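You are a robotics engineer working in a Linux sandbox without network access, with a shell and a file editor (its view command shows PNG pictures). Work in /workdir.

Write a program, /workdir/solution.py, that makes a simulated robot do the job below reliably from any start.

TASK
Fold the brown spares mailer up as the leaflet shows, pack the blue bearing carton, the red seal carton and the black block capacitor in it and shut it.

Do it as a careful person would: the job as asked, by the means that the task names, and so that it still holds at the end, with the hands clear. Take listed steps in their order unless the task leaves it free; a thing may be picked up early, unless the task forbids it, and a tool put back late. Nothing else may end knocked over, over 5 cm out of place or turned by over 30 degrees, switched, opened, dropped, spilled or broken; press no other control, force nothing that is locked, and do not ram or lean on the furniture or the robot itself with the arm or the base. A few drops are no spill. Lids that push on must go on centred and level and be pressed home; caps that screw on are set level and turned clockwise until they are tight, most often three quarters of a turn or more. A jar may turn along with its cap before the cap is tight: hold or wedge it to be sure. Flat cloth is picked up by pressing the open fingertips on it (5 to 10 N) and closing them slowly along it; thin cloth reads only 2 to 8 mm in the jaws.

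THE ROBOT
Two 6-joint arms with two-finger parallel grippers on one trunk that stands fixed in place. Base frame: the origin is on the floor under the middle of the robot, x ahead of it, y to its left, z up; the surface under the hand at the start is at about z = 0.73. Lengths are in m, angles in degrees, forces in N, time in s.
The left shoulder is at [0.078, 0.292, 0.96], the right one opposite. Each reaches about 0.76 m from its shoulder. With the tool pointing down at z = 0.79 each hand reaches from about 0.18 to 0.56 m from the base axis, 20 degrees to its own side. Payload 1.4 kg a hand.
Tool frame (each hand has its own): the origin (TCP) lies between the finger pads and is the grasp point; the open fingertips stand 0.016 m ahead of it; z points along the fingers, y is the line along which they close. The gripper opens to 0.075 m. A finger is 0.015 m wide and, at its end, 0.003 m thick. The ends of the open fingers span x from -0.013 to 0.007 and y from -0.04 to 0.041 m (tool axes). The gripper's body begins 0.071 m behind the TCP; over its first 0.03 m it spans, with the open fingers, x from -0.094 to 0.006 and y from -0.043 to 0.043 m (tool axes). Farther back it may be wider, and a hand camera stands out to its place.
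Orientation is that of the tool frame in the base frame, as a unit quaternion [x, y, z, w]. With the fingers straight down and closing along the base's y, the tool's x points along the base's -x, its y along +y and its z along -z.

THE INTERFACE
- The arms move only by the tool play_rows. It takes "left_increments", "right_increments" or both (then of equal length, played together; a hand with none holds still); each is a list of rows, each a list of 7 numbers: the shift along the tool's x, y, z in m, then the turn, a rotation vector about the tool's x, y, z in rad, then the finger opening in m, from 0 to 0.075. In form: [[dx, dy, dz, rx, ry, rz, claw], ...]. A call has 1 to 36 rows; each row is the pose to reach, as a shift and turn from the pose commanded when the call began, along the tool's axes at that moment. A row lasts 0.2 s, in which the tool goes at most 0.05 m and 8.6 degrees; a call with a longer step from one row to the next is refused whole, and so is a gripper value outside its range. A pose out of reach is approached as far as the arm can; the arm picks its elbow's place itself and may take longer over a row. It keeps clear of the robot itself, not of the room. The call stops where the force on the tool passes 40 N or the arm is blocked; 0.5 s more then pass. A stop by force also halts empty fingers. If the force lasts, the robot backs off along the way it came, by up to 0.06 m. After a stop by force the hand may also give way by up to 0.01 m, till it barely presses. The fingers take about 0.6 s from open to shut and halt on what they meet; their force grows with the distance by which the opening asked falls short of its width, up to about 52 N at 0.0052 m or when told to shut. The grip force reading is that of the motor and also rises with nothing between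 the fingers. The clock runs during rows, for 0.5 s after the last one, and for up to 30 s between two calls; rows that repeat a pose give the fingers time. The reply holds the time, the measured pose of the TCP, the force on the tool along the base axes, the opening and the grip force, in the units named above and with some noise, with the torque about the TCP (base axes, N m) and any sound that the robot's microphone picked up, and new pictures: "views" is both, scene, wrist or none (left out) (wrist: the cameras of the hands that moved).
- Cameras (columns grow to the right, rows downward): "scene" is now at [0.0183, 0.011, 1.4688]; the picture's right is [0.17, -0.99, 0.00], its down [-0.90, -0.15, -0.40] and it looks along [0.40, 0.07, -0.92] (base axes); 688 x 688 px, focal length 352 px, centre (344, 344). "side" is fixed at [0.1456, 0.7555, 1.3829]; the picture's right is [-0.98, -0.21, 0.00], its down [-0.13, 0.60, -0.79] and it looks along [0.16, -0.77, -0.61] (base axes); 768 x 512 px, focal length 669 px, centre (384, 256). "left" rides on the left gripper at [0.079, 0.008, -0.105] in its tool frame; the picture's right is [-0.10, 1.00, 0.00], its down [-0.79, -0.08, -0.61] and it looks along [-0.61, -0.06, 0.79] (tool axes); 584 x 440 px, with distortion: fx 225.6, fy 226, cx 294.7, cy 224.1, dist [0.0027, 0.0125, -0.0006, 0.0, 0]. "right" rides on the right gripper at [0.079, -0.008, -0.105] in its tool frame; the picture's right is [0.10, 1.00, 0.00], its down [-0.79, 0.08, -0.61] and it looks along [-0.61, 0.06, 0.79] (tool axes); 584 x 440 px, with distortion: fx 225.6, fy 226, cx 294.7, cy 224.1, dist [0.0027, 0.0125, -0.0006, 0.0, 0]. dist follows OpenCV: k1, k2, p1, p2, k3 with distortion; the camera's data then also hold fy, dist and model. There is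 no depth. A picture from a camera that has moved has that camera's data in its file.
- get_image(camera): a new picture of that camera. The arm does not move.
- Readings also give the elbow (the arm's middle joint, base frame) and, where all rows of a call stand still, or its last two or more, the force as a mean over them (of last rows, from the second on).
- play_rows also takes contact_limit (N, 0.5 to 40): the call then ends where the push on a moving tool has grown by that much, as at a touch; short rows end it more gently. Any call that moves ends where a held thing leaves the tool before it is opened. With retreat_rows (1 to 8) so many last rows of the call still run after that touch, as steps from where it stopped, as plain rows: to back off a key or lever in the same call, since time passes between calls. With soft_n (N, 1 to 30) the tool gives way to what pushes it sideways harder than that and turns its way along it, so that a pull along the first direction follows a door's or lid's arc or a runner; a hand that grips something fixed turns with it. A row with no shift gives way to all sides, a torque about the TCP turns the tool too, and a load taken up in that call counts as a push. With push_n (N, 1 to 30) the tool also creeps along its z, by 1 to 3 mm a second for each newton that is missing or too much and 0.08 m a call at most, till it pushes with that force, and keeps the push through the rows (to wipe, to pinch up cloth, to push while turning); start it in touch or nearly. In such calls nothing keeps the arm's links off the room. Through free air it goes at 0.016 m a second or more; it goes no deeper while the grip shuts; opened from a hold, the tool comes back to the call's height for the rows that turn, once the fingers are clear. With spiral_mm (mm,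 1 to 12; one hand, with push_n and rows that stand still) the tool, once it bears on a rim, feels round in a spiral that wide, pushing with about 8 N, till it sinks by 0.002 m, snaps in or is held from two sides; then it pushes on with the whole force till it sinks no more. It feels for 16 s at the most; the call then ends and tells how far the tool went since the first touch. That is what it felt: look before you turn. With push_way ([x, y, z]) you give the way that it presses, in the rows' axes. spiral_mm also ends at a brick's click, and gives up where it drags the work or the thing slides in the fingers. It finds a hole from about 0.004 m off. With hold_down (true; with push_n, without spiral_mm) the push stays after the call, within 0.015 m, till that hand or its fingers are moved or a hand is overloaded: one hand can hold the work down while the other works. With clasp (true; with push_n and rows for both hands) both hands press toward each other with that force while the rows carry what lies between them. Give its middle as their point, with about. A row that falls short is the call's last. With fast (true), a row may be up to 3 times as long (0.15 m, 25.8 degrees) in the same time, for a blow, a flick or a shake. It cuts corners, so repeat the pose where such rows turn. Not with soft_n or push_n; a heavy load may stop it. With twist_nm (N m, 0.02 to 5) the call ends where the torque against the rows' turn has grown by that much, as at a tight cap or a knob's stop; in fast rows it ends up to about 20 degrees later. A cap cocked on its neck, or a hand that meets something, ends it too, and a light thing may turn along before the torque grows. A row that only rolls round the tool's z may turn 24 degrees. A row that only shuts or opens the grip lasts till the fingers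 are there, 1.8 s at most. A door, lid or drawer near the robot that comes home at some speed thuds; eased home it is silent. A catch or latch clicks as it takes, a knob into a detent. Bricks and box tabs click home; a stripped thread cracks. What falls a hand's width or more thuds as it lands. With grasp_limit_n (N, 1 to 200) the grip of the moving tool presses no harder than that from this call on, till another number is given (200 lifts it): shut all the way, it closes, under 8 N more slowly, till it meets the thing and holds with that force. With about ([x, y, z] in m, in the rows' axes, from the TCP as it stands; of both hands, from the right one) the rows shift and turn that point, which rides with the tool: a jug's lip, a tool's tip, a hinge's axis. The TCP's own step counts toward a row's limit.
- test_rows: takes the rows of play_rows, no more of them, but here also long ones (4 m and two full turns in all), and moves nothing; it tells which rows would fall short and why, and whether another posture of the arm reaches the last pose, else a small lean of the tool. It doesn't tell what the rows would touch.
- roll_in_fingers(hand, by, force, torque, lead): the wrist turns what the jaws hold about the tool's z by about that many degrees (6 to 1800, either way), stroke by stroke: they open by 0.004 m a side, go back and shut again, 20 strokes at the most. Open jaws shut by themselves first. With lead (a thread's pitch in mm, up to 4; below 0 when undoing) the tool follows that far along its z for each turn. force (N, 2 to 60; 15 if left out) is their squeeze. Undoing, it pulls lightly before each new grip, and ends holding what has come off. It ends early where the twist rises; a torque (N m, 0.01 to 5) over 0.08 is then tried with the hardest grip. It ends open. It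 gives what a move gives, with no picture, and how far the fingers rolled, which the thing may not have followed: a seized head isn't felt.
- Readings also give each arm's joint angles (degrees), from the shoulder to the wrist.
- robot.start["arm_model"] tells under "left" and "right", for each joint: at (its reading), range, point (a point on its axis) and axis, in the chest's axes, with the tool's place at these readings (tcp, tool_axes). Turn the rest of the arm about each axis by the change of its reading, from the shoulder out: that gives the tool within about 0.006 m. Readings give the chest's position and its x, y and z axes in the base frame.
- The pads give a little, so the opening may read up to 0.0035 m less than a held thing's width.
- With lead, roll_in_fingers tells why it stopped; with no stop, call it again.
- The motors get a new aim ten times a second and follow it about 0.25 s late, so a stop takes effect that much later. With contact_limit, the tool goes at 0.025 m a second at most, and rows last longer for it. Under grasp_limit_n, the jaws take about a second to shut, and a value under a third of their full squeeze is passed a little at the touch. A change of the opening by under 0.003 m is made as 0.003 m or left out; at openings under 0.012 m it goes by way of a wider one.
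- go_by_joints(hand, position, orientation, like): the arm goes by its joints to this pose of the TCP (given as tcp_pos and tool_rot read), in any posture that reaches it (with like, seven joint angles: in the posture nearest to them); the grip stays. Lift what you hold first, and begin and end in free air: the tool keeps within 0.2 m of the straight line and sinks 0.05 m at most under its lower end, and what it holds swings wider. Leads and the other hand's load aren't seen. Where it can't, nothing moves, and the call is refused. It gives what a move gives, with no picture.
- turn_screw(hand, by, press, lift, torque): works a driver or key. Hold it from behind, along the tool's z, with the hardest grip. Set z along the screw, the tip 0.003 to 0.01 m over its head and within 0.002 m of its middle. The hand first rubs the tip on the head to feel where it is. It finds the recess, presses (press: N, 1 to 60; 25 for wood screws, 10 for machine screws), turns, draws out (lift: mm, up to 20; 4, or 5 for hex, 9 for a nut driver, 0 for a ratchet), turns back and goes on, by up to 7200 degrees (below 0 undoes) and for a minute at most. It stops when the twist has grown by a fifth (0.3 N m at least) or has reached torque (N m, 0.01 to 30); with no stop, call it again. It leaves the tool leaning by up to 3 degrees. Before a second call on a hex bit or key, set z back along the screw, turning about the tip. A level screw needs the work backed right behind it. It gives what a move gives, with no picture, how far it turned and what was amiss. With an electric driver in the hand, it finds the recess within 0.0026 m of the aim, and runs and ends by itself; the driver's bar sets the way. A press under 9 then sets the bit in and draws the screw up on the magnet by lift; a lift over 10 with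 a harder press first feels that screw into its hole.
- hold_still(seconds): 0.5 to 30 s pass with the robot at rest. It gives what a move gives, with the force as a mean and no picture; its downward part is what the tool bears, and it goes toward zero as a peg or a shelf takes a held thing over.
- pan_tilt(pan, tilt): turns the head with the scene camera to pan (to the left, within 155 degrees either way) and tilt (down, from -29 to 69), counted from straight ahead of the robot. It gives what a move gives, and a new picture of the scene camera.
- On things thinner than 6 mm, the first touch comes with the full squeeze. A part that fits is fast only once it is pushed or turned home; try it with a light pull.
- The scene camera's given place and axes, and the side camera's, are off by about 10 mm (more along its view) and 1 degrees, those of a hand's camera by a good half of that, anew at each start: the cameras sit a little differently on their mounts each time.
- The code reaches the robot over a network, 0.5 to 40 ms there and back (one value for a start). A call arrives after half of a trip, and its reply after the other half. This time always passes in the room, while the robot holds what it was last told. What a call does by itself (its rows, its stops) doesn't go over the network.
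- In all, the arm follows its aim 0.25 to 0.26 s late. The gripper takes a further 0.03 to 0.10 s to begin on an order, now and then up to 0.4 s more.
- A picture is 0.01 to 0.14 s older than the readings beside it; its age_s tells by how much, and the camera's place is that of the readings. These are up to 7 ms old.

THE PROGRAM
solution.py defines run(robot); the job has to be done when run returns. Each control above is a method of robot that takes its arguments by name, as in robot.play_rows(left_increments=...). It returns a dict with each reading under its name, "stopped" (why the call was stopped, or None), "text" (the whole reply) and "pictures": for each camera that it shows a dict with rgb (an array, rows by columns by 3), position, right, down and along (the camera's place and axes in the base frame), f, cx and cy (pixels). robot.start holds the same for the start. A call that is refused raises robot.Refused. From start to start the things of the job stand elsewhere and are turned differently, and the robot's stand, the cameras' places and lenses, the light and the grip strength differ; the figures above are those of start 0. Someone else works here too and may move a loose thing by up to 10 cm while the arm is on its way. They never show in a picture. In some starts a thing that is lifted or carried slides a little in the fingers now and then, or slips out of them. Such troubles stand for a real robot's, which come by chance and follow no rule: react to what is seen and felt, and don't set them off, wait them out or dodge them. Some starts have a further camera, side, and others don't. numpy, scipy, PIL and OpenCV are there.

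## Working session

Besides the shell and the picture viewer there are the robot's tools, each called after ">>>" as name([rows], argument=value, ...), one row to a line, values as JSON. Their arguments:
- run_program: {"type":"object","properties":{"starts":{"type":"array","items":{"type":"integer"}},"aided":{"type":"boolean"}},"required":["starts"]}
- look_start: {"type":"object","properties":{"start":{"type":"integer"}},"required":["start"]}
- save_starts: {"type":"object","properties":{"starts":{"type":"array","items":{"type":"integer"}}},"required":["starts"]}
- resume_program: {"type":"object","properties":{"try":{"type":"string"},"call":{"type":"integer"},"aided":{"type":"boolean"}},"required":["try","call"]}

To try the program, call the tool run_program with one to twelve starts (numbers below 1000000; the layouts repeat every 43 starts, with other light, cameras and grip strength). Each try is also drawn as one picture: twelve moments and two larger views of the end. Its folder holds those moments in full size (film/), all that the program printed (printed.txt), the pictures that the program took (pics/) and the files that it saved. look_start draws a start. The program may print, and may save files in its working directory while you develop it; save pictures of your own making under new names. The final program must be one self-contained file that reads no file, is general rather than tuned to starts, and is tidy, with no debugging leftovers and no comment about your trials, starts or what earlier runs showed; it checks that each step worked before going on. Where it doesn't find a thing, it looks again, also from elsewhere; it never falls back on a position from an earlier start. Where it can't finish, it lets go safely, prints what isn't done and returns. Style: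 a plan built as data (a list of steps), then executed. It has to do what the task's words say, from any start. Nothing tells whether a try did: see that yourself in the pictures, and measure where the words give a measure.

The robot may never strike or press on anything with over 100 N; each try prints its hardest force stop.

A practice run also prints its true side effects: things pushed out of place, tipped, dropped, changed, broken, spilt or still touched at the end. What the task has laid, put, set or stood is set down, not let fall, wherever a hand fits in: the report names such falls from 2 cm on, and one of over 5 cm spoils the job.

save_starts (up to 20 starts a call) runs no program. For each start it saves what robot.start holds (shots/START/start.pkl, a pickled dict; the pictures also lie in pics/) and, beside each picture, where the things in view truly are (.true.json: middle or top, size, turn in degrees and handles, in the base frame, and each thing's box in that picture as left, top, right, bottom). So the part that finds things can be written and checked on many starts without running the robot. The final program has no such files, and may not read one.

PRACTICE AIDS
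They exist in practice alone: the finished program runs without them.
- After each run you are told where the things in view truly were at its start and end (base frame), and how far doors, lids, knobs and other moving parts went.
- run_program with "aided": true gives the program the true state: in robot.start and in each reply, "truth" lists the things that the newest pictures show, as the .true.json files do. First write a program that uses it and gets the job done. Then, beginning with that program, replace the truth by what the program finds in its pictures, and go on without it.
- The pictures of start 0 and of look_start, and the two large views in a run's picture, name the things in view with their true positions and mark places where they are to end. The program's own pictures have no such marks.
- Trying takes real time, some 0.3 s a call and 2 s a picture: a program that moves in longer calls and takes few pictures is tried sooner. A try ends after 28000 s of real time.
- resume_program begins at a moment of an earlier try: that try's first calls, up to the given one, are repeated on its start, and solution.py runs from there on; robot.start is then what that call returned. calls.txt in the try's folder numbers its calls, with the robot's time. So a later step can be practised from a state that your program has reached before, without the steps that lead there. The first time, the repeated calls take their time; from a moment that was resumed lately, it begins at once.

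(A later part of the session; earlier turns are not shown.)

View /tmp/v/a.png

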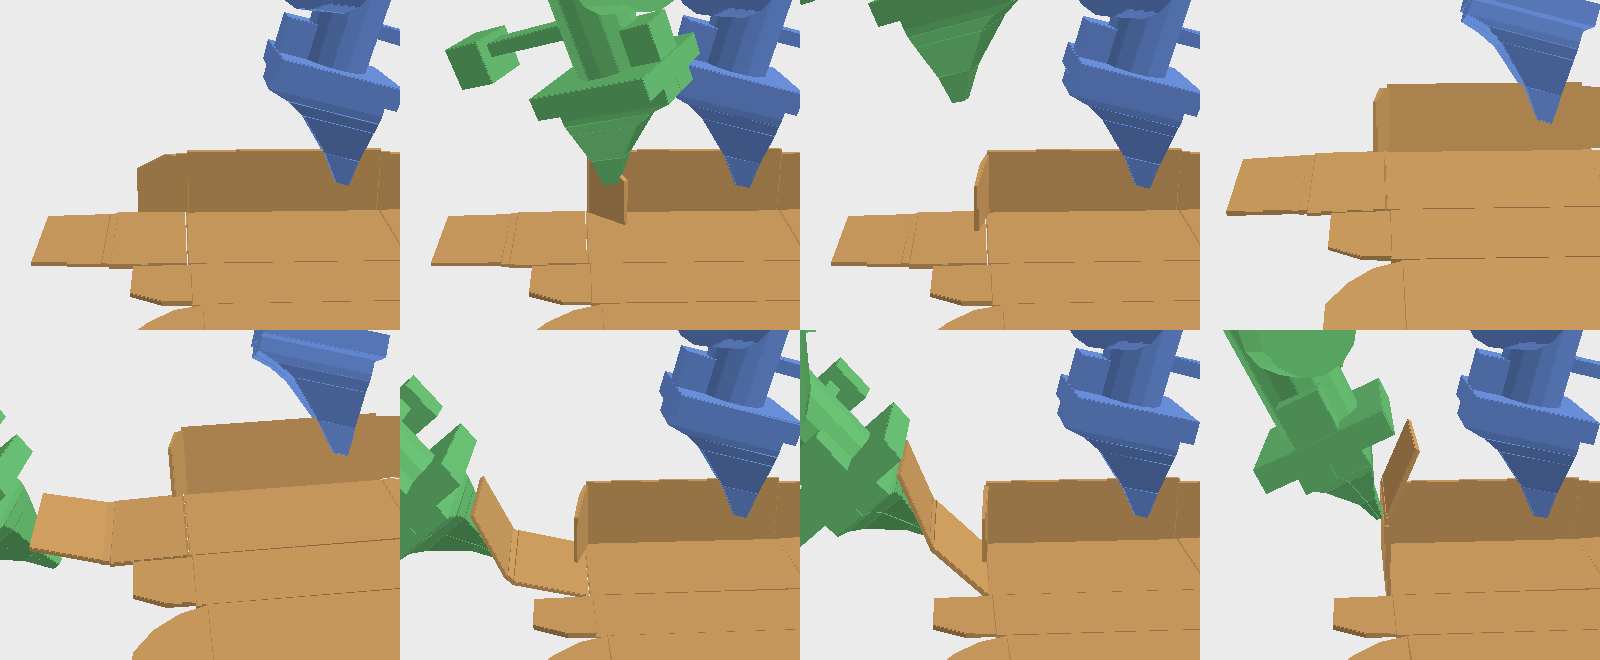

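```bash
cd /workdir; ls; ls runs | tail -5; ls dev tools; cat dev/lib0.py; cat dev/kin.py
```

```text
dev
pics
runs
shots
solution.py
start0
tools
025_start29
026_start29
027_start29
028_start29
029_start29
dev:
e1.py
e10.py
e11.py
e12.py
e13.py
e14.py
e15.py
e2.py
e3.py
e4.py
e5.py
e6.py
e7.py
e8.py
e9.py
kin.py
lib0.py
st.py

tools:
geo.py
search.py
sheet.py
sim.py
tr.py
import numpy as np, os, sys, time, pickle
from scipy.spatial.transform import Rotation as Rot
np.set_printoptions(precision=4,suppress=True,linewidth=200)
def rx(a): return Rot.from_euler('x',a,degrees=True).as_matrix()
def ry(a): return Rot.from_euler('y',a,degrees=True).as_matrix()
def rz(a): return Rot.from_euler('z',a,degrees=True).as_matrix()
def pose(R=np.eye(3),p=(0,0,0)):
    T=np.eye(4);T[:3,:3]=R;T[:3,3]=p;return T
inv=np.linalg.inv
DOWN=np.diag([-1.,1,-1])
TIP=np.array([0,0,0.016])
def tip_pose(R,p): return pose(R,np.array(p)-R@TIP)
class Bot:
    def __init__(s,robot):
        s.robot=robot; s.r=robot.start; s.log=[]; s.n=0
        s.cmd={h:s.meas(h) for h in('left','right')}
        s.claw={h:min(0.075,s.r[h+'_opening']) for h in s.cmd}
        s.truth={}
        s.note()
    def note(s):
        if 'truth' in s.r: s.truth={t['name'].replace('brown spares mailer','m'):t for t in s.r['truth']}
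    def meas(s,h): return pose(Rot.from_quat(s.r[h+'_tool_rot']).as_matrix(),s.r[h+'_tcp_pos'])
    def tip(s,h): return (s.meas(h)@[*TIP,1])[:3]
    def call(s,name,**kw):
        new=getattr(s.robot,name)(**kw); s.r={**s.r,**new} if name=='get_image' else new; s.n+=1; s.note()
        [print('  >>',k,v) for k,v in s.r.items() if not any(q in k for q in('left_','right_','chest','head','joints allow','truth','text','pictures','stopped','taken','stops so','arm_model')) and k!='t']
        s.log.append((name,{k:v for k,v in kw.items()},{k:v for k,v in s.r.items() if k not in('pictures',)},{h:T.copy() for h,T in s.cmd.items()}))
        s.save(); return s.r
    def move(s,left=None,right=None,v=0.15,w=35,hold=0,**kw):
        paths={h:p for h,p in(('left',left),('right',right)) if p is not None}
        paths={h:([p] if not isinstance(p,list) else p) for h,p in paths.items()}
        paths={h:[(q if isinstance(q,tuple) else (q,None)) for q in p] for h,p in paths.items()}
        N=max(len(p) for p in paths.values()); seq={h:[] for h in paths}
        cur={h:(s.cmd[h],s.claw[h]) for h in paths}
        for i in range(N):
            n=1;seg={}
            for h,p in paths.items():
                T,c=p[min(i,len(p)-1)]; A,c0=cur[h]
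                if T is None:T=A
                if c is None:c=c0
                d=T[:3,3]-A[:3,3]; rv=Rot.from_matrix(A[:3,:3].T@T[:3,:3]).as_rotvec()
                n=max(n,int(np.ceil(np.linalg.norm(d)/(v*.2)-1e-6)),int(np.ceil(np.degrees(np.linalg.norm(rv))/(w*.2)-1e-6)))
                seg[h]=(A,d,rv,c0,c); cur[h]=(T,c)
            for h,(A,d,rv,c0,c) in seg.items():
                for k in range(1,n+1): seq[h].append((pose(A[:3,:3]@Rot.from_rotvec(rv*k/n).as_matrix(),A[:3,3]+d*k/n),c0+(c-c0)*k/n))
        for h in seq: seq[h]+= [seq[h][-1]]*hold
        L=len(next(iter(seq.values()))); views=kw.pop('views',None)
        for a in range(0,L,36):
            args=dict(kw)
            for h in seq:
                I=inv(s.cmd[h]); rows=[]
                for T,c in seq[h][a:a+36]:
                    D=I@T; rows.append([*map(float,D[:3,3]),*map(float,Rot.from_matrix(D[:3,:3]).as_rotvec()),float(np.clip(c,0,.075))])
                args[h+'_increments']=rows; s.cmd[h],s.claw[h]=seq[h][a:a+36][-1]
            if views and a+36>=L: args['views']=views
            s.call('play_rows',**args)
            far=[(k,v) for k,v in s.r.items() if 'out of reach' in k]
            if s.r['stopped'] or far:
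                print('STOP',s.r['stopped'],far)
                for h in seq: s.cmd[h]=s.meas(h)
                break
        return s.r
    def show(s,h,tag=''):
        M=s.meas(h);C=s.cmd[h]
        print(f"{s.n} t{s.r['t']} {tag} {h[0]} tip",(s.tip(h)*1000).round(1),'err',((M[:3,3]-C[:3,3])*1000).round(1),np.degrees(Rot.from_matrix(M[:3,:3]@C[:3,:3].T).as_rotvec()).round(1),'F',s.r[h+'_force'],'op',s.r[h+'_opening'])
    def angles(s):
        print('   ',{n[2:]:t['now'] for n,t in s.truth.items() if 'now' in t and abs(t['now'])>.4}, (s.truth['m']['centre'],s.truth['m']['yaw'],s.truth['m']['tilt']) if 'm' in s.truth else '')
    def box(s):
        m=s.truth['m']; return pose(rz(m['yaw']),[*m['centre'][:2],0.73])
    def save(s): pickle.dump((s.log,s.cmd,s.claw),open('log.pkl','wb'))
def unit(v): v=np.array(v,float); return v/np.linalg.norm(v)
def frame(z,x):
    z=unit(z); x=np.array(x,float); x=unit(x-z*(x@z)); return np.column_stack([x,np.cross(z,x),z])
def sind(a): return np.sin(np.radians(a))
def cosd(a): return np.cos(np.radians(a))
def tp(B,p,z,x): return B@tip_pose(frame(z,x),np.array(p)/1e3)
def resumed(robot,run,n):
    b=Bot(robot); log=pickle.load(open(f'/workdir/runs/{run}/log.pkl','rb'))[0][:n]; b.cmd=log[-1][3]; b.log=log; b.n=n
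    for name,kw,r,c in log:
        for h in b.claw:
            if h+'_increments' in kw: b.claw[h]=kw[h+'_increments'][-1][6]
        if 'truth' in r: b.truth={t['name'].replace('brown spares mailer','m'):t for t in r['truth']}
    return b
SIGN={'left':1,'right':-1}
LO=np.array([-148,-88,2,-88,2,-118.]);HI=np.array([173,118,175,88,178,118.])
def ik(h,T):
    s=SIGN[h]; x,z=T[:3,0],T[:3,2]
    W=T[:3,3]-0.1663*z-0.0442*x
    d=W-np.array([0.06,0.3*s,0.96]); a=np.arctan2(d[1],d[0])
    e=np.array([np.cos(a),np.sin(a),0]); n=np.array([-np.sin(a),np.cos(a),0])
    u=np.array([z@e,z[2]]); u/=np.linalg.norm(u)+1e-12
    r,k=np.hypot(d[0],d[1])-0.02-0.0739*u[0],d[2]-0.0739*u[1]
    L=np.hypot(r,k); A,B=0.264,0.2523
    c=(L*L-A*A-B*B)/(2*A*B); el=np.arccos(np.clip(c,-1,1))
    q2=np.arctan2(r,k)-np.arctan2(B*np.sin(el),A+B*np.cos(el))
    q3=np.degrees(el)+13.76
    q4=(np.degrees(np.arctan2(u[0],u[1]))%360)-np.degrees(q2)-q3
    q5=90+s*np.degrees(np.arcsin(np.clip(z@n,-1,1)))
    a5=np.cross(n,z); a5/=np.linalg.norm(a5)+1e-12
    q6=np.degrees(np.arctan2(np.cross(a5,x)@z,a5@x))
    return np.array([-s*np.degrees(a),np.degrees(q2),q3,q4,q5,-s*q6]),L
def fk(h,q):
    s=SIGN[h]; a=-s*q[0]; up=np.array([0,0,1.])
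    e=np.array([cosd(a),sind(a),0]); n=np.cross(up,e)
    way=lambda t: sind(t)*e+cosd(t)*up
    O=np.array([0.06,0.3*s,0.96]); S=O+0.02*e; E=S+0.264*way(q[1]); J=E+0.2523*way(q[1]+q[2]-13.76)
    u=way(q[1]+q[2]+q[3]); W=J+0.0739*u; a5=np.cross(n,u)
    z=cosd(s*(q[4]-90))*u+sind(s*(q[4]-90))*n
    x=cosd(-s*q[5])*a5+sind(-s*q[5])*np.cross(z,a5)
    T=pose(np.column_stack([x,np.cross(z,x),z]),W+0.1663*z+0.0442*x)
    return T,np.array([O,S,E,J,W,W]),np.array([-s*up,n,n,n,-s*a5,-s*z])
def jac(h,q,p):
    T,P,A=fk(h,q); return np.cross(A,p-P).T,A.T
KJ=np.array([330,360,450,16,14,11.])
def press(h,T,F):
    q=ik(h,T)[0]; Jv=jac(h,q,(T@[*TIP,1])[:3])[0]
    return fk(h,q+np.degrees(Jv.T@F/KJ))[0]
def load(h,T,F,off):
    q=ik(h,T)[0]; Jv=jac(h,q,(T@[*(np.array(off)/1e3),1])[:3])[0]
    return fk(h,q+np.degrees(Jv.T@np.array(F,float)/KJ))[0]
def fp(B,p,z,x,off):
    R=frame(z,x); return B@pose(R,np.array(p)/1e3-R@np.array(off)/1e3)
def at(B,p,R,off=(0,0,16)): return B@pose(R,np.array(p)/1e3-R@np.array(off)/1e3)
def Rh(s,lean=0,az=0,roll=0):
    "s=+1 right side of the box; lean toward azimuth az (0 outward, 90 toward the robot); roll 0 = camera toward the robot, 90 = camera outward"
    d=np.array([s*cosd(az),-sind(az),0]); ax=np.cross([0,0,1.],d)
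    return Rot.from_rotvec(np.radians(lean)*ax).as_matrix()@rz(s*roll)@frame((0,0,-1),(0,-1,0))
```

```bash
cd /workdir; cat dev/st.py; cat dev/e15.py; cat /tmp/t2.py
```

```text
HINGES={'f':('front wall',None,(0,-51.6),(-1,0),180),'b':('back wall',None,(0,51.6),(1,0),180),'lid':('lid','b',(0,114.5),(1,0),164),'tuck':('tuck flap','lid',(0,214),(1,0),155)}
for k,sx,n in(('l',-1,'left'),('r',1,'right')):
    for key,nm,par,x,w in(('ef','front ear','f',90,57),('eb','back ear','b',90,57),('w','lid wing','lid',82.2,91),('o','outer wall',None,93.3,103),('t','wall top','o'+k,156.3,98),('i','inner wall','t'+k,163.1,96)):
        HINGES[key+k]=(n+' '+nm,par,(sx*x,0),(0,-sx),w)
def panel(k,A):
    if k is None: return pose(p=(0,0,1.5))
    _,par,p,ax,_=HINGES[k]; R=Rot.from_rotvec(np.radians(A.get(k,0))*np.array([*ax,0.])).as_matrix(); p=np.array([*p,0.])
    return panel(par,A)@pose(R,p-R@p)
def spot(k,A,p): return (panel(k,A)@[*p,1])[:3]
def setof(q): return max(0,.62*(q-14.5))
def effort(k,A,p,rest=0):
    "force at p on panel k that holds it at A[k]"
    T=panel(k,A); _,_,h,ax,w=HINGES[k]; r=abs(np.cross([*ax,0],np.array([p[0]-h[0],p[1]-h[1],0]))[2])
    return T[:3,2]*1.43*w*np.radians(max(0,A[k]-max(rest,setof(A[k]))))/r
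HAND_OF={1:'right',-1:'left'}; K={1:'r',-1:'l'}; TIPM=(0,0,16)
class Job:
    def __init__(s,b): s.b=b; s.A={}; s.look()
    def look(s,tag=None,views='scene'):
        b=s.b
        if views: b.call('get_image',camera=views)
        s.B=b.box(); s.A.update({k:b.truth['m '+v[0]]['now'] for k,v in HINGES.items() if 'm '+v[0] in b.truth})
        if tag: s.say(tag)
    def say(s,tag):
        b=s.b; m=b.truth['m']; print(b.n,tag,' '.join(f'{k}={a:.0f}' for k,a in s.A.items() if abs(a)>2.5),'|',*np.round(m['centre'],3),m['yaw'],m['tilt'],'|',*[f'{h[0]}{s.tip(h).round(0).astype(int)}{np.round(s.B[:3,:3].T@b.r[h+"_force"]).astype(int)}' for h in SIGN],b.robot.hits() if hasattr(b.robot,'hits') else '')
        if hasattr(b.robot,'snap'): b.robot.snap()
    def tip(s,h,off=TIPM): return (inv(s.B)@s.b.meas(h)@[*np.array(off)/1e3,1])[:3]*1e3
    def T(s,h,p,R,F=None,off=TIPM):
        T=at(s.B,p,R,off); return T if F is None else load(h,T,s.B[:3,:3]@F,off)
    def go(s,h,path,**kw): return s.b.move(**{h:path},**kw)
    def park(s,h): return tip_pose(DOWN,[.27,.27*SIGN[h],.93])
    def hold_pose(s,g,a,F=0,up=0,r=30):
        return s.T(HAND_OF[g],np.array((g*55,-51.6-r*cosd(a),1.5+r*sind(a)+up)),rx(90-a)@Rh(g,15,0,90),(0,0,-F))
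    def hold(s,g):
        h=HAND_OF[g]; a=s.A['f']; s.rest_f=a
        s.go(h,[(s.hold_pose(g,a,r=110),.045),s.hold_pose(g,a)]); s.go(h,(None,0.),grasp_limit_n=200)
        s.go(h,s.hold_pose(g,88,14))
    def unhold(s,g):
        h=HAND_OF[g]; a=s.rest_f
        s.go(h,[s.hold_pose(g,a,2),(None,.04),s.hold_pose(g,a,r=110),s.park(h)])
    def stroke(s,h,k,p,R,angles,A=None,d=6,gain=1,**kw):
        path=[]
        for q in angles:
            Q={**s.A,**(A or {}),k:q}; path.append(s.T(h,spot(k,Q,(*p,-d)),R,gain*effort(k,Q,p,s.A[k])))
        s.go(h,path,**kw)
    def front_ear(s,g,top=150):
        h=HAND_OF[g]; k='ef'+K[g]; R=Rh(g,20,0,60); p=(g*124,-92); A=s.A
        s.go(h,[(s.T(h,spot(k,A,(*p,-30))+[0,0,70],R),0),s.T(h,spot(k,A,(*p,-22)),R)])
        s.stroke(h,k,p,R,np.linspace(10,top,9),v=.08); s.look('ear')
        s.stroke(h,k,p,R,(top-40,top-70),d=18,gain=0); s.go(h,pose(p=(0,0,.08))@s.b.cmd[h]); s.look('ear rest')
    def outer(s,g):
        h=HAND_OF[g]; o=HAND_OF[-g]; R=Rh(g,40,0,0); k=K[g]
        s.b.move(**{o:s.hold_pose(-g,s.rest_f-5,0,60),h:[(s.T(h,(g*270,0,120),R),0),s.T(h,(g*260,0,14),R)]}); s.look('lifted')
        s.go(h,s.T(h,(g*185,0,14),R)); s.look('under')
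        s.b.move(**{o:s.hold_pose(-g,88,14),h:s.T(h,(g*160,0,22),R)},v=.06); s.look('down')
        s.stroke(h,'o'+k,(g*145,0),R,(35,50),v=.08); s.look('50')
        s.stroke(h,'o'+k,(g*145,0),Rh(g,25),(70,92),v=.08); s.look('90')
def at(B,p,R,off): return B@pose(R,np.array(p)/1e3-R@np.array(off)/1e3)
def Rs(lean,tilt=0): return rx(tilt)@ry(lean)@frame((0,0,-1),(0,-1,0))
def run(robot):
    b=resumed(robot,'028_start29',74); b.call('get_image',camera='scene'); B=b.box(); r='right'; l='left'
    def g(n): return b.truth.get('m '+n,{}).get('now')
    def mf(h): return np.round(B[:3,:3].T@b.r.get(h+'_mean force',b.r[h+'_force']),1)
    def pt(h): return ((inv(B)@b.meas(h)@[0,0,.016,1])[:3]*1e3).round(1)
    def st(*a): print(*a,'wall',g('front wall'),'ear',g('right front ear'),pt(r),'F',mf(r),b.truth['m']['centre'],b.truth['m']['yaw'],b.truth['m']['tilt'])
    tip=(0,0,16); R=Rs(35)
    def W(a,rad=50,d=5): return np.array((72,-51.6-rad*cosd(a)-d*sind(a),1.5+rad*sind(a)-d*cosd(a)))
    S=lambda p,F=(0,0,0):load(r,at(B,p,R,tip),B[:3,:3]@F,tip)
    st('start')
    b.move(right=[(pose(p=(0,0,.03))@b.cmd[r],0),S((90,-130,100)),S((72,-125,40))])
    b.move(left=[(at(B,(-35,30,100),Rs(0),tip),.075),at(B,(-35,30,12),Rs(0),tip)])
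    b.move(left=load(l,at(B,(-35,30,1),Rs(0),tip),(0,0,-24),tip),v=.02,hold=2); print('pin',pt(l),mf(l))
    for a in (115,130,145,160):
        f=lambda a:min(9,(a-55)*.16)*np.array([0,sind(a),cosd(a)])
        b.move(right=[S(W(q),f(q)) for q in np.arange(70,a+1,15)],v=.06,hold=2,views='both'); st(a)
        b.move(right=[S(W(q,d=8),f(q)*.5) for q in np.arange(a-15,54,-15)]+[S((72,-125,40))],v=.05,hold=1,views='scene'); st('  rest')
exec(open('/workdir/tools/sim.py').read()); Bot.save=lambda s:None
exec(open('/workdir/dev/st.py').read())
S=Sim(BX(.43),dict(f=77)); J=Job(Bot(S)); J.hold(-1); J.look('held'); J.front_ear(1); J.outer(1); S.sheet(eye=(.1,.6,.3),at=(.08,0,.07))
```

```bash
cd /workdir; cat tools/sim.py
```

```text
"""local stand-in for the robot and the mailer, from measured figures"""
exec(open('/workdir/tools/search.py').read())
Q0=np.array([0,0,13.76,-13.76,90,0])
PARTS={'f':('front wall','base',(0,-51.6,0),(-1,0,0),180),'b':('back wall','base',(0,51.6,0),(1,0,0),180),'lid':('lid','b',(0,114.5,0),(1,0,0),164),'tuck':('tuck flap','lid',(0,214,0),(1,0,0),155)}
for k,sx,n in(('l',-1,'left'),('r',1,'right')):
    a=(0,-sx,0)
    PARTS.update({'ef'+k:(n+' front ear','f',(sx*90,0,0),a,57),'eb'+k:(n+' back ear','b',(sx*90,0,0),a,57),'w'+k:(n+' lid wing','lid',(sx*82.2,0,0),a,91),
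     'o'+k:(n+' outer wall','base',(sx*93.3,0,0),a,103),'t'+k:(n+' wall top','o'+k,(sx*156.3,0,0),a,98),'i'+k:(n+' inner wall','t'+k,(sx*163.1,0,0),a,96)})
def vec(v): return ' '.join(f'{x:.6g}' for x in np.ravel(v))
class Sim:
    class Refused(Exception): pass
    def __init__(s,B,A={},seed=0,err=0,items=(),rest=None,mu=.8,kc=1.43):
        rng=s.rng=np.random.default_rng(seed); meshes=[]
        def geom(n,v,**kw):
            meshes.append(f'<mesh name="{n}" vertex="{vec(v/1e3)}"/>'); return f'<geom name="{n}" type="mesh" mesh="{n}" '+' '.join(f'{k}="{x}"' for k,x in kw.items())+'/>'
        arms=''
        for h,sg in SIGN.items():
            H=h[0].upper(); c=dict(contype=2 if sg>0 else 4,conaffinity=1+(4 if sg>0 else 2),mass=.01,friction='.5 .005 .0001')
            J=lambda i,ax:f'<joint name="{H}{i}" axis="{vec(ax)}" stiffness="{KJ[i]}" damping="{KJ[i]*.09}" armature="{KJ[i]*.003}" frictionloss="{(.5,.5,.5,.04,.04,.03)[i]}"/><inertial pos="0 0 0" mass=".2" diaginertia="1e-4 1e-4 1e-4"/>'
            fing=''.join(f'<body gravcomp="1"><joint name="{H}f{p}" type="slide" axis="0 {t} 0" armature="2" damping="150"/>'+''.join(geom(f'{H}.f{p}{i}',v*[1,t,1],**{**c,'friction':f'{mu} .005 .0001'}) for i,v in enumerate(FING))+'</body>' for p,t in(('p',1),('m',-1)))
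            arms+=f'<body pos=".06 {.3*sg} .96" gravcomp="1">{J(0,(0,0,-sg))}<body pos=".02 0 0" gravcomp="1">{J(1,(0,1,0))}<body pos="0 0 .264" gravcomp="1">{J(2,(0,1,0))}{geom(H+".fore",ARM["fore"],**c)}<body pos="0 0 .2523" gravcomp="1">{J(3,(0,1,0))}'+''.join(geom(H+'.'+k,v+[0,0,73.9],**c) for k,v in L4.items())+f'<body pos="0 0 .0739" gravcomp="1">{J(4,(-sg,0,0))}<body gravcomp="1">{J(5,(0,0,-sg))}<body name="{H}" pos=".0442 0 .1663" gravcomp="1">'+''.join(geom(H+'.'+k,v,**c) for k,v in HAND.items())+fing+'</body>'*7
        M=mailer(np.eye(4)); M['base']=(M['base'][0]*[91.8/93.3,1,1],0)
        for k in 'lr': M['i'+k]=(np.clip(M['i'+k][0],-221.5,221.5),0)
        card=dict(density=150,friction='.45 .005 .0001',contype=1,conaffinity=1)
        def tree(k):
            o=geom('M.'+k,M[k][0],**card)
            for n,(_,par,p,ax,w) in PARTS.items():
                if par==k: o+=f'<body name="{n}"><joint name="{n}" pos="{vec(np.array(p)/1e3)}" axis="{vec(ax)}" stiffness="{kc*w/1e3}" damping="{kc*w/1e3*.03}" armature="2e-5" range="-60 182"/>{tree(n)}</body>'
            return o
        its=''.join(f'<body name="{n}" pos="{p[0]} {p[1]} {.73+z[2]/2}" euler="0 0 {a}"><freejoint/><geom name="I.{n}" type="box" size="{vec(np.array(z)/2)}" mass=".04" friction=".5 .005 .0001"/></body>' for n,p,a,z in items)
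        ex=''.join(f'<exclude body1="o{k}" body2="i{k}"/>' for k in 'lr')
        body=f'<body name="base"><freejoint name="box"/>{tree("base")}</body>'+its+arms+geom('beam',BEAM[0],contype=0,conaffinity=7)
        s.m=m=mujoco.MjModel.from_xml_string(f'<mujoco><option timestep=".002" integrator="implicitfast" cone="elliptic" impratio="10"><flag multiccd="enable"/></option><default><geom solref=".005 1" solimp=".95 .99 .001"/></default><asset>{"".join(meshes)}</asset><worldbody><geom name="table" type="plane" size="2 2 1" pos="0 0 .73" friction=".45 .005 .0001" conaffinity="7"/>{body}</worldbody><contact>{ex}</contact><equality>'+''.join(f'<joint joint1="{H}fp" joint2="{H}fm"/>' for H in 'LR')+'</equality></mujoco>')
        s.d=d=mujoco.MjData(m); ad=lambda n:m.joint(n).qposadr[0]
        d.qpos[:7]=[*(B[:3,3]+[0,0,.0015]),*np.roll(Rot.from_matrix(B[:3,:3]).as_quat(),1)]
        s.ci=np.array([ad(k) for k in PARTS]); d.qpos[s.ci]=m.qpos_spring[s.ci]=np.radians([A.get(k,0) for k in PARTS])
        s.ji={h:np.array([ad(f'{h[0].upper()}{i}') for i in range(6)]) for h in SIGN}; s.fi={h:[m.joint(h[0].upper()+'f'+p) for p in 'pm'] for h in SIGN}
        s.E={h:pose(Rot.from_rotvec(np.radians(rng.normal(0,2*err,3))).as_matrix(),rng.normal(0,.002*err,3)*[1,1,.7]) for h in SIGN}
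        s.cmd={h:tip_pose(DOWN,[.28,.25*g,.95]) for h,g in SIGN.items()}; s.claw={h:.075 for h in SIGN}; s.aim=dict(s.claw); s.lim={h:52 for h in SIGN}; s.items=items
        for h in SIGN:
            s.set(h,s.cmd[h]); d.qpos[s.ji[h]]=m.qpos_spring[s.ji[h]]
            for j in s.fi[h]: d.qpos[j.qposadr[0]]=.0375
        s.gn=[m.geom(i).name for i in range(m.ngeom)]; s.touch={}; s.hi=np.degrees(d.qpos[s.ci]); s.film=[]; s.F={h:np.zeros(3) for h in SIGN}; s.peak=0; s.latch={}
        mujoco.mj_forward(m,d); s.start=s.reply()
    def set(s,h,T):
        q=ik(h,T@s.E[h])[0]; s.m.qpos_spring[s.ji[h]]=np.radians(np.clip(q,LO,HI)-Q0)
    def tool(s,h): b=s.d.body(h[0].upper()); return pose(b.xmat.reshape(3,3),b.xpos)
    def op(s,h): return sum(s.d.qpos[j.qposadr[0]] for j in s.fi[h])
    def ang(s): return dict(zip(PARTS,np.degrees(s.d.qpos[s.ci])))
    def box(s): b=s.d.body('base'); return pose(b.xmat.reshape(3,3),b.xpos)@pose(p=(0,0,-.0015))
    def tick(s):
        m,d=s.m,s.d
        for _ in range(5):
            for h in SIGN:
                s.aim[h]+=np.clip(s.claw[h]-s.aim[h],-.0005,.0005); f=np.clip(1e4*((s.aim[h] or -.003)-s.op(h)),-s.lim[h],40)
                if s.op(h)<=0: f=max(f,-2e4*s.op(h))
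                for j in s.fi[h]: d.qfrc_applied[j.dofadr[0]]=f
            mujoco.mj_step(m,d,2)
        q=d.qpos[s.ci]; p=m.qpos_spring[s.ci]; y=np.radians(14.5); s.hi=np.maximum(s.hi,np.degrees(q))
        m.qpos_spring[s.ci]=np.where(q<p-y*1.5,p-.62*(p-y*1.5-q)*.2,np.maximum(p,.62*(q-y)))
        f6=np.zeros(6); F={h:np.zeros(3) for h in SIGN}; acc={}
        for i,c in enumerate(d.contact[:d.ncon]):
            a,b=s.gn[c.geom1],s.gn[c.geom2]
            if a[:2] not in('L.','R.') and b[:2] not in('L.','R.'): continue
            mujoco.mj_contactForce(m,d,i,f6); f=c.frame.reshape(3,3).T@f6[:3]; k=tuple(sorted((a,b),key=lambda n:n[:2] not in('L.','R.'))); acc[k]=acc.get(k,0)+f6[0]
            for h in SIGN: H=h[0].upper()+'.'; F[h]+=f*((b[:2]==H)-(a[:2]==H))
        for k,f in acc.items(): s.touch[k]=max(s.touch.get(k,0),f)
        for h in SIGN: s.F[h]=.7*s.F[h]+.3*F[h]; s.peak=max(s.peak,np.linalg.norm(s.F[h]))
    def reply(s,stopped=None,**ex):
        r=dict(t=round(s.d.time,1),stopped=stopped,pictures={},**ex); B=s.box()
        for h in SIGN:
            T=s.tool(h)@inv(s.E[h]); r.update({h+'_tcp_pos':list(T[:3,3]),h+'_tool_rot':list(Rot.from_matrix(T[:3,:3]).as_quat()),h+'_opening':round(max(s.op(h),0),4),h+'_force':list((s.F[h]+s.rng.normal(0,.6,3)).round(1)),h+'_finger_force':round(-s.d.qfrc_applied[s.fi[h][0].dofadr[0]],1)})
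        yaw=lambda R:round(np.degrees(np.arctan2(R[1,0],R[0,0])))
        r['truth']=[dict(name='m',centre=list((B[:3,3]+[0,0,.001]).round(3)),yaw=yaw(B),tilt=round(np.degrees(np.arccos(min(B[2,2],1)))))]+[dict(name='m '+PARTS[k][0],now=round(a,1)) for k,a in s.ang().items()]+[dict(name=n,centre=list(s.d.body(n).xpos.round(3)),yaw=yaw(s.d.body(n).xmat.reshape(3,3)),size=z) for n,_,_,z in s.items]
        return r
    def wait(s,t):
        for _ in range(int(t/.02)): s.tick()
    def hold_still(s,seconds): s.wait(seconds); return s.reply()
    def get_image(s,camera): return s.reply()
    def pan_tilt(s,pan,tilt): return s.reply()
    def play_rows(s,left_increments=None,right_increments=None,grasp_limit_n=None,views=None):
        R={h:r for h,r in(('left',left_increments),('right',right_increments)) if r}; C={h:s.cmd[h] for h in R}; prev={h:np.zeros(6) for h in R}
        for h in R:
            if grasp_limit_n: s.lim[h]=min(52,grasp_limit_n)
        P=lambda h,v:C[h]@pose(Rot.from_rotvec(v[3:]).as_matrix(),v[:3])
        for i in range(len(next(iter(R.values())))):
            row={h:np.array(R[h][i][:6]) for h in R}; shut=False
            for h in R:
                if margin(h,P(h,row[h]))<-1: s.wait(.5); return s.reply(**{h+' hand out of reach':f'row {i+1} {ik(h,P(h,row[h]))}'})
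                shut|=abs(s.claw[h]-R[h][i][6])>.002 and np.allclose(row[h],prev[h],atol=1e-6); s.claw[h]=R[h][i][6]
            for k in range(1,11):
                for h in R: s.cmd[h]=P(h,prev[h]+(row[h]-prev[h])*k/10); s.set(h,s.cmd[h])
                s.tick()
                if max(np.linalg.norm(s.F[h]) for h in R)>40 and k==10:
                    for h in R: s.cmd[h]=s.tool(h)@inv(s.E[h]); s.set(h,s.cmd[h])
                    s.wait(.5); return s.reply('force')
            if shut: s.wait(.8)
            prev=row
        s.wait(.5); return s.reply()
    def parts(s):
        out={}; m,d=s.m,s.d
        for i,n in enumerate(s.gn):
            if n in('table','beam') or n.endswith('fore'): continue
            k=m.geom_dataid[i]; v=m.mesh_vert[m.mesh_vertadr[k]:m.mesh_vertadr[k]+m.mesh_vertnum[k]] if k>=0 else boxv(*[(-z,z) for z in m.geom_size[i]])
            out[n]=(v*1e3,pose(d.geom_xmat[i].reshape(3,3).copy(),d.geom_xpos[i].copy()))
        return out
    def snap(s): s.film.append((s.parts(),s.box()))
    def sheet(s,eye=(.35,-.5,.4),cols=4,size=(400,330),f=750,at=(0,.02,.07),last=12):
        save([draw(p,(B0@[*eye,1])[:3],(B0@[*at,1])[:3],size,f) for p,B in s.film[-last:] for B0 in[pose(rz(-90),[*B[:2,3],.73])]],cols)
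    def hits(s,lim=.5):
        o=' '.join(f'{a}|{b[2:] if b[:2]=="M." else b}:{f:.0f}' for (a,b),f in sorted(s.touch.items()) if f>lim); s.touch={}; return o
```

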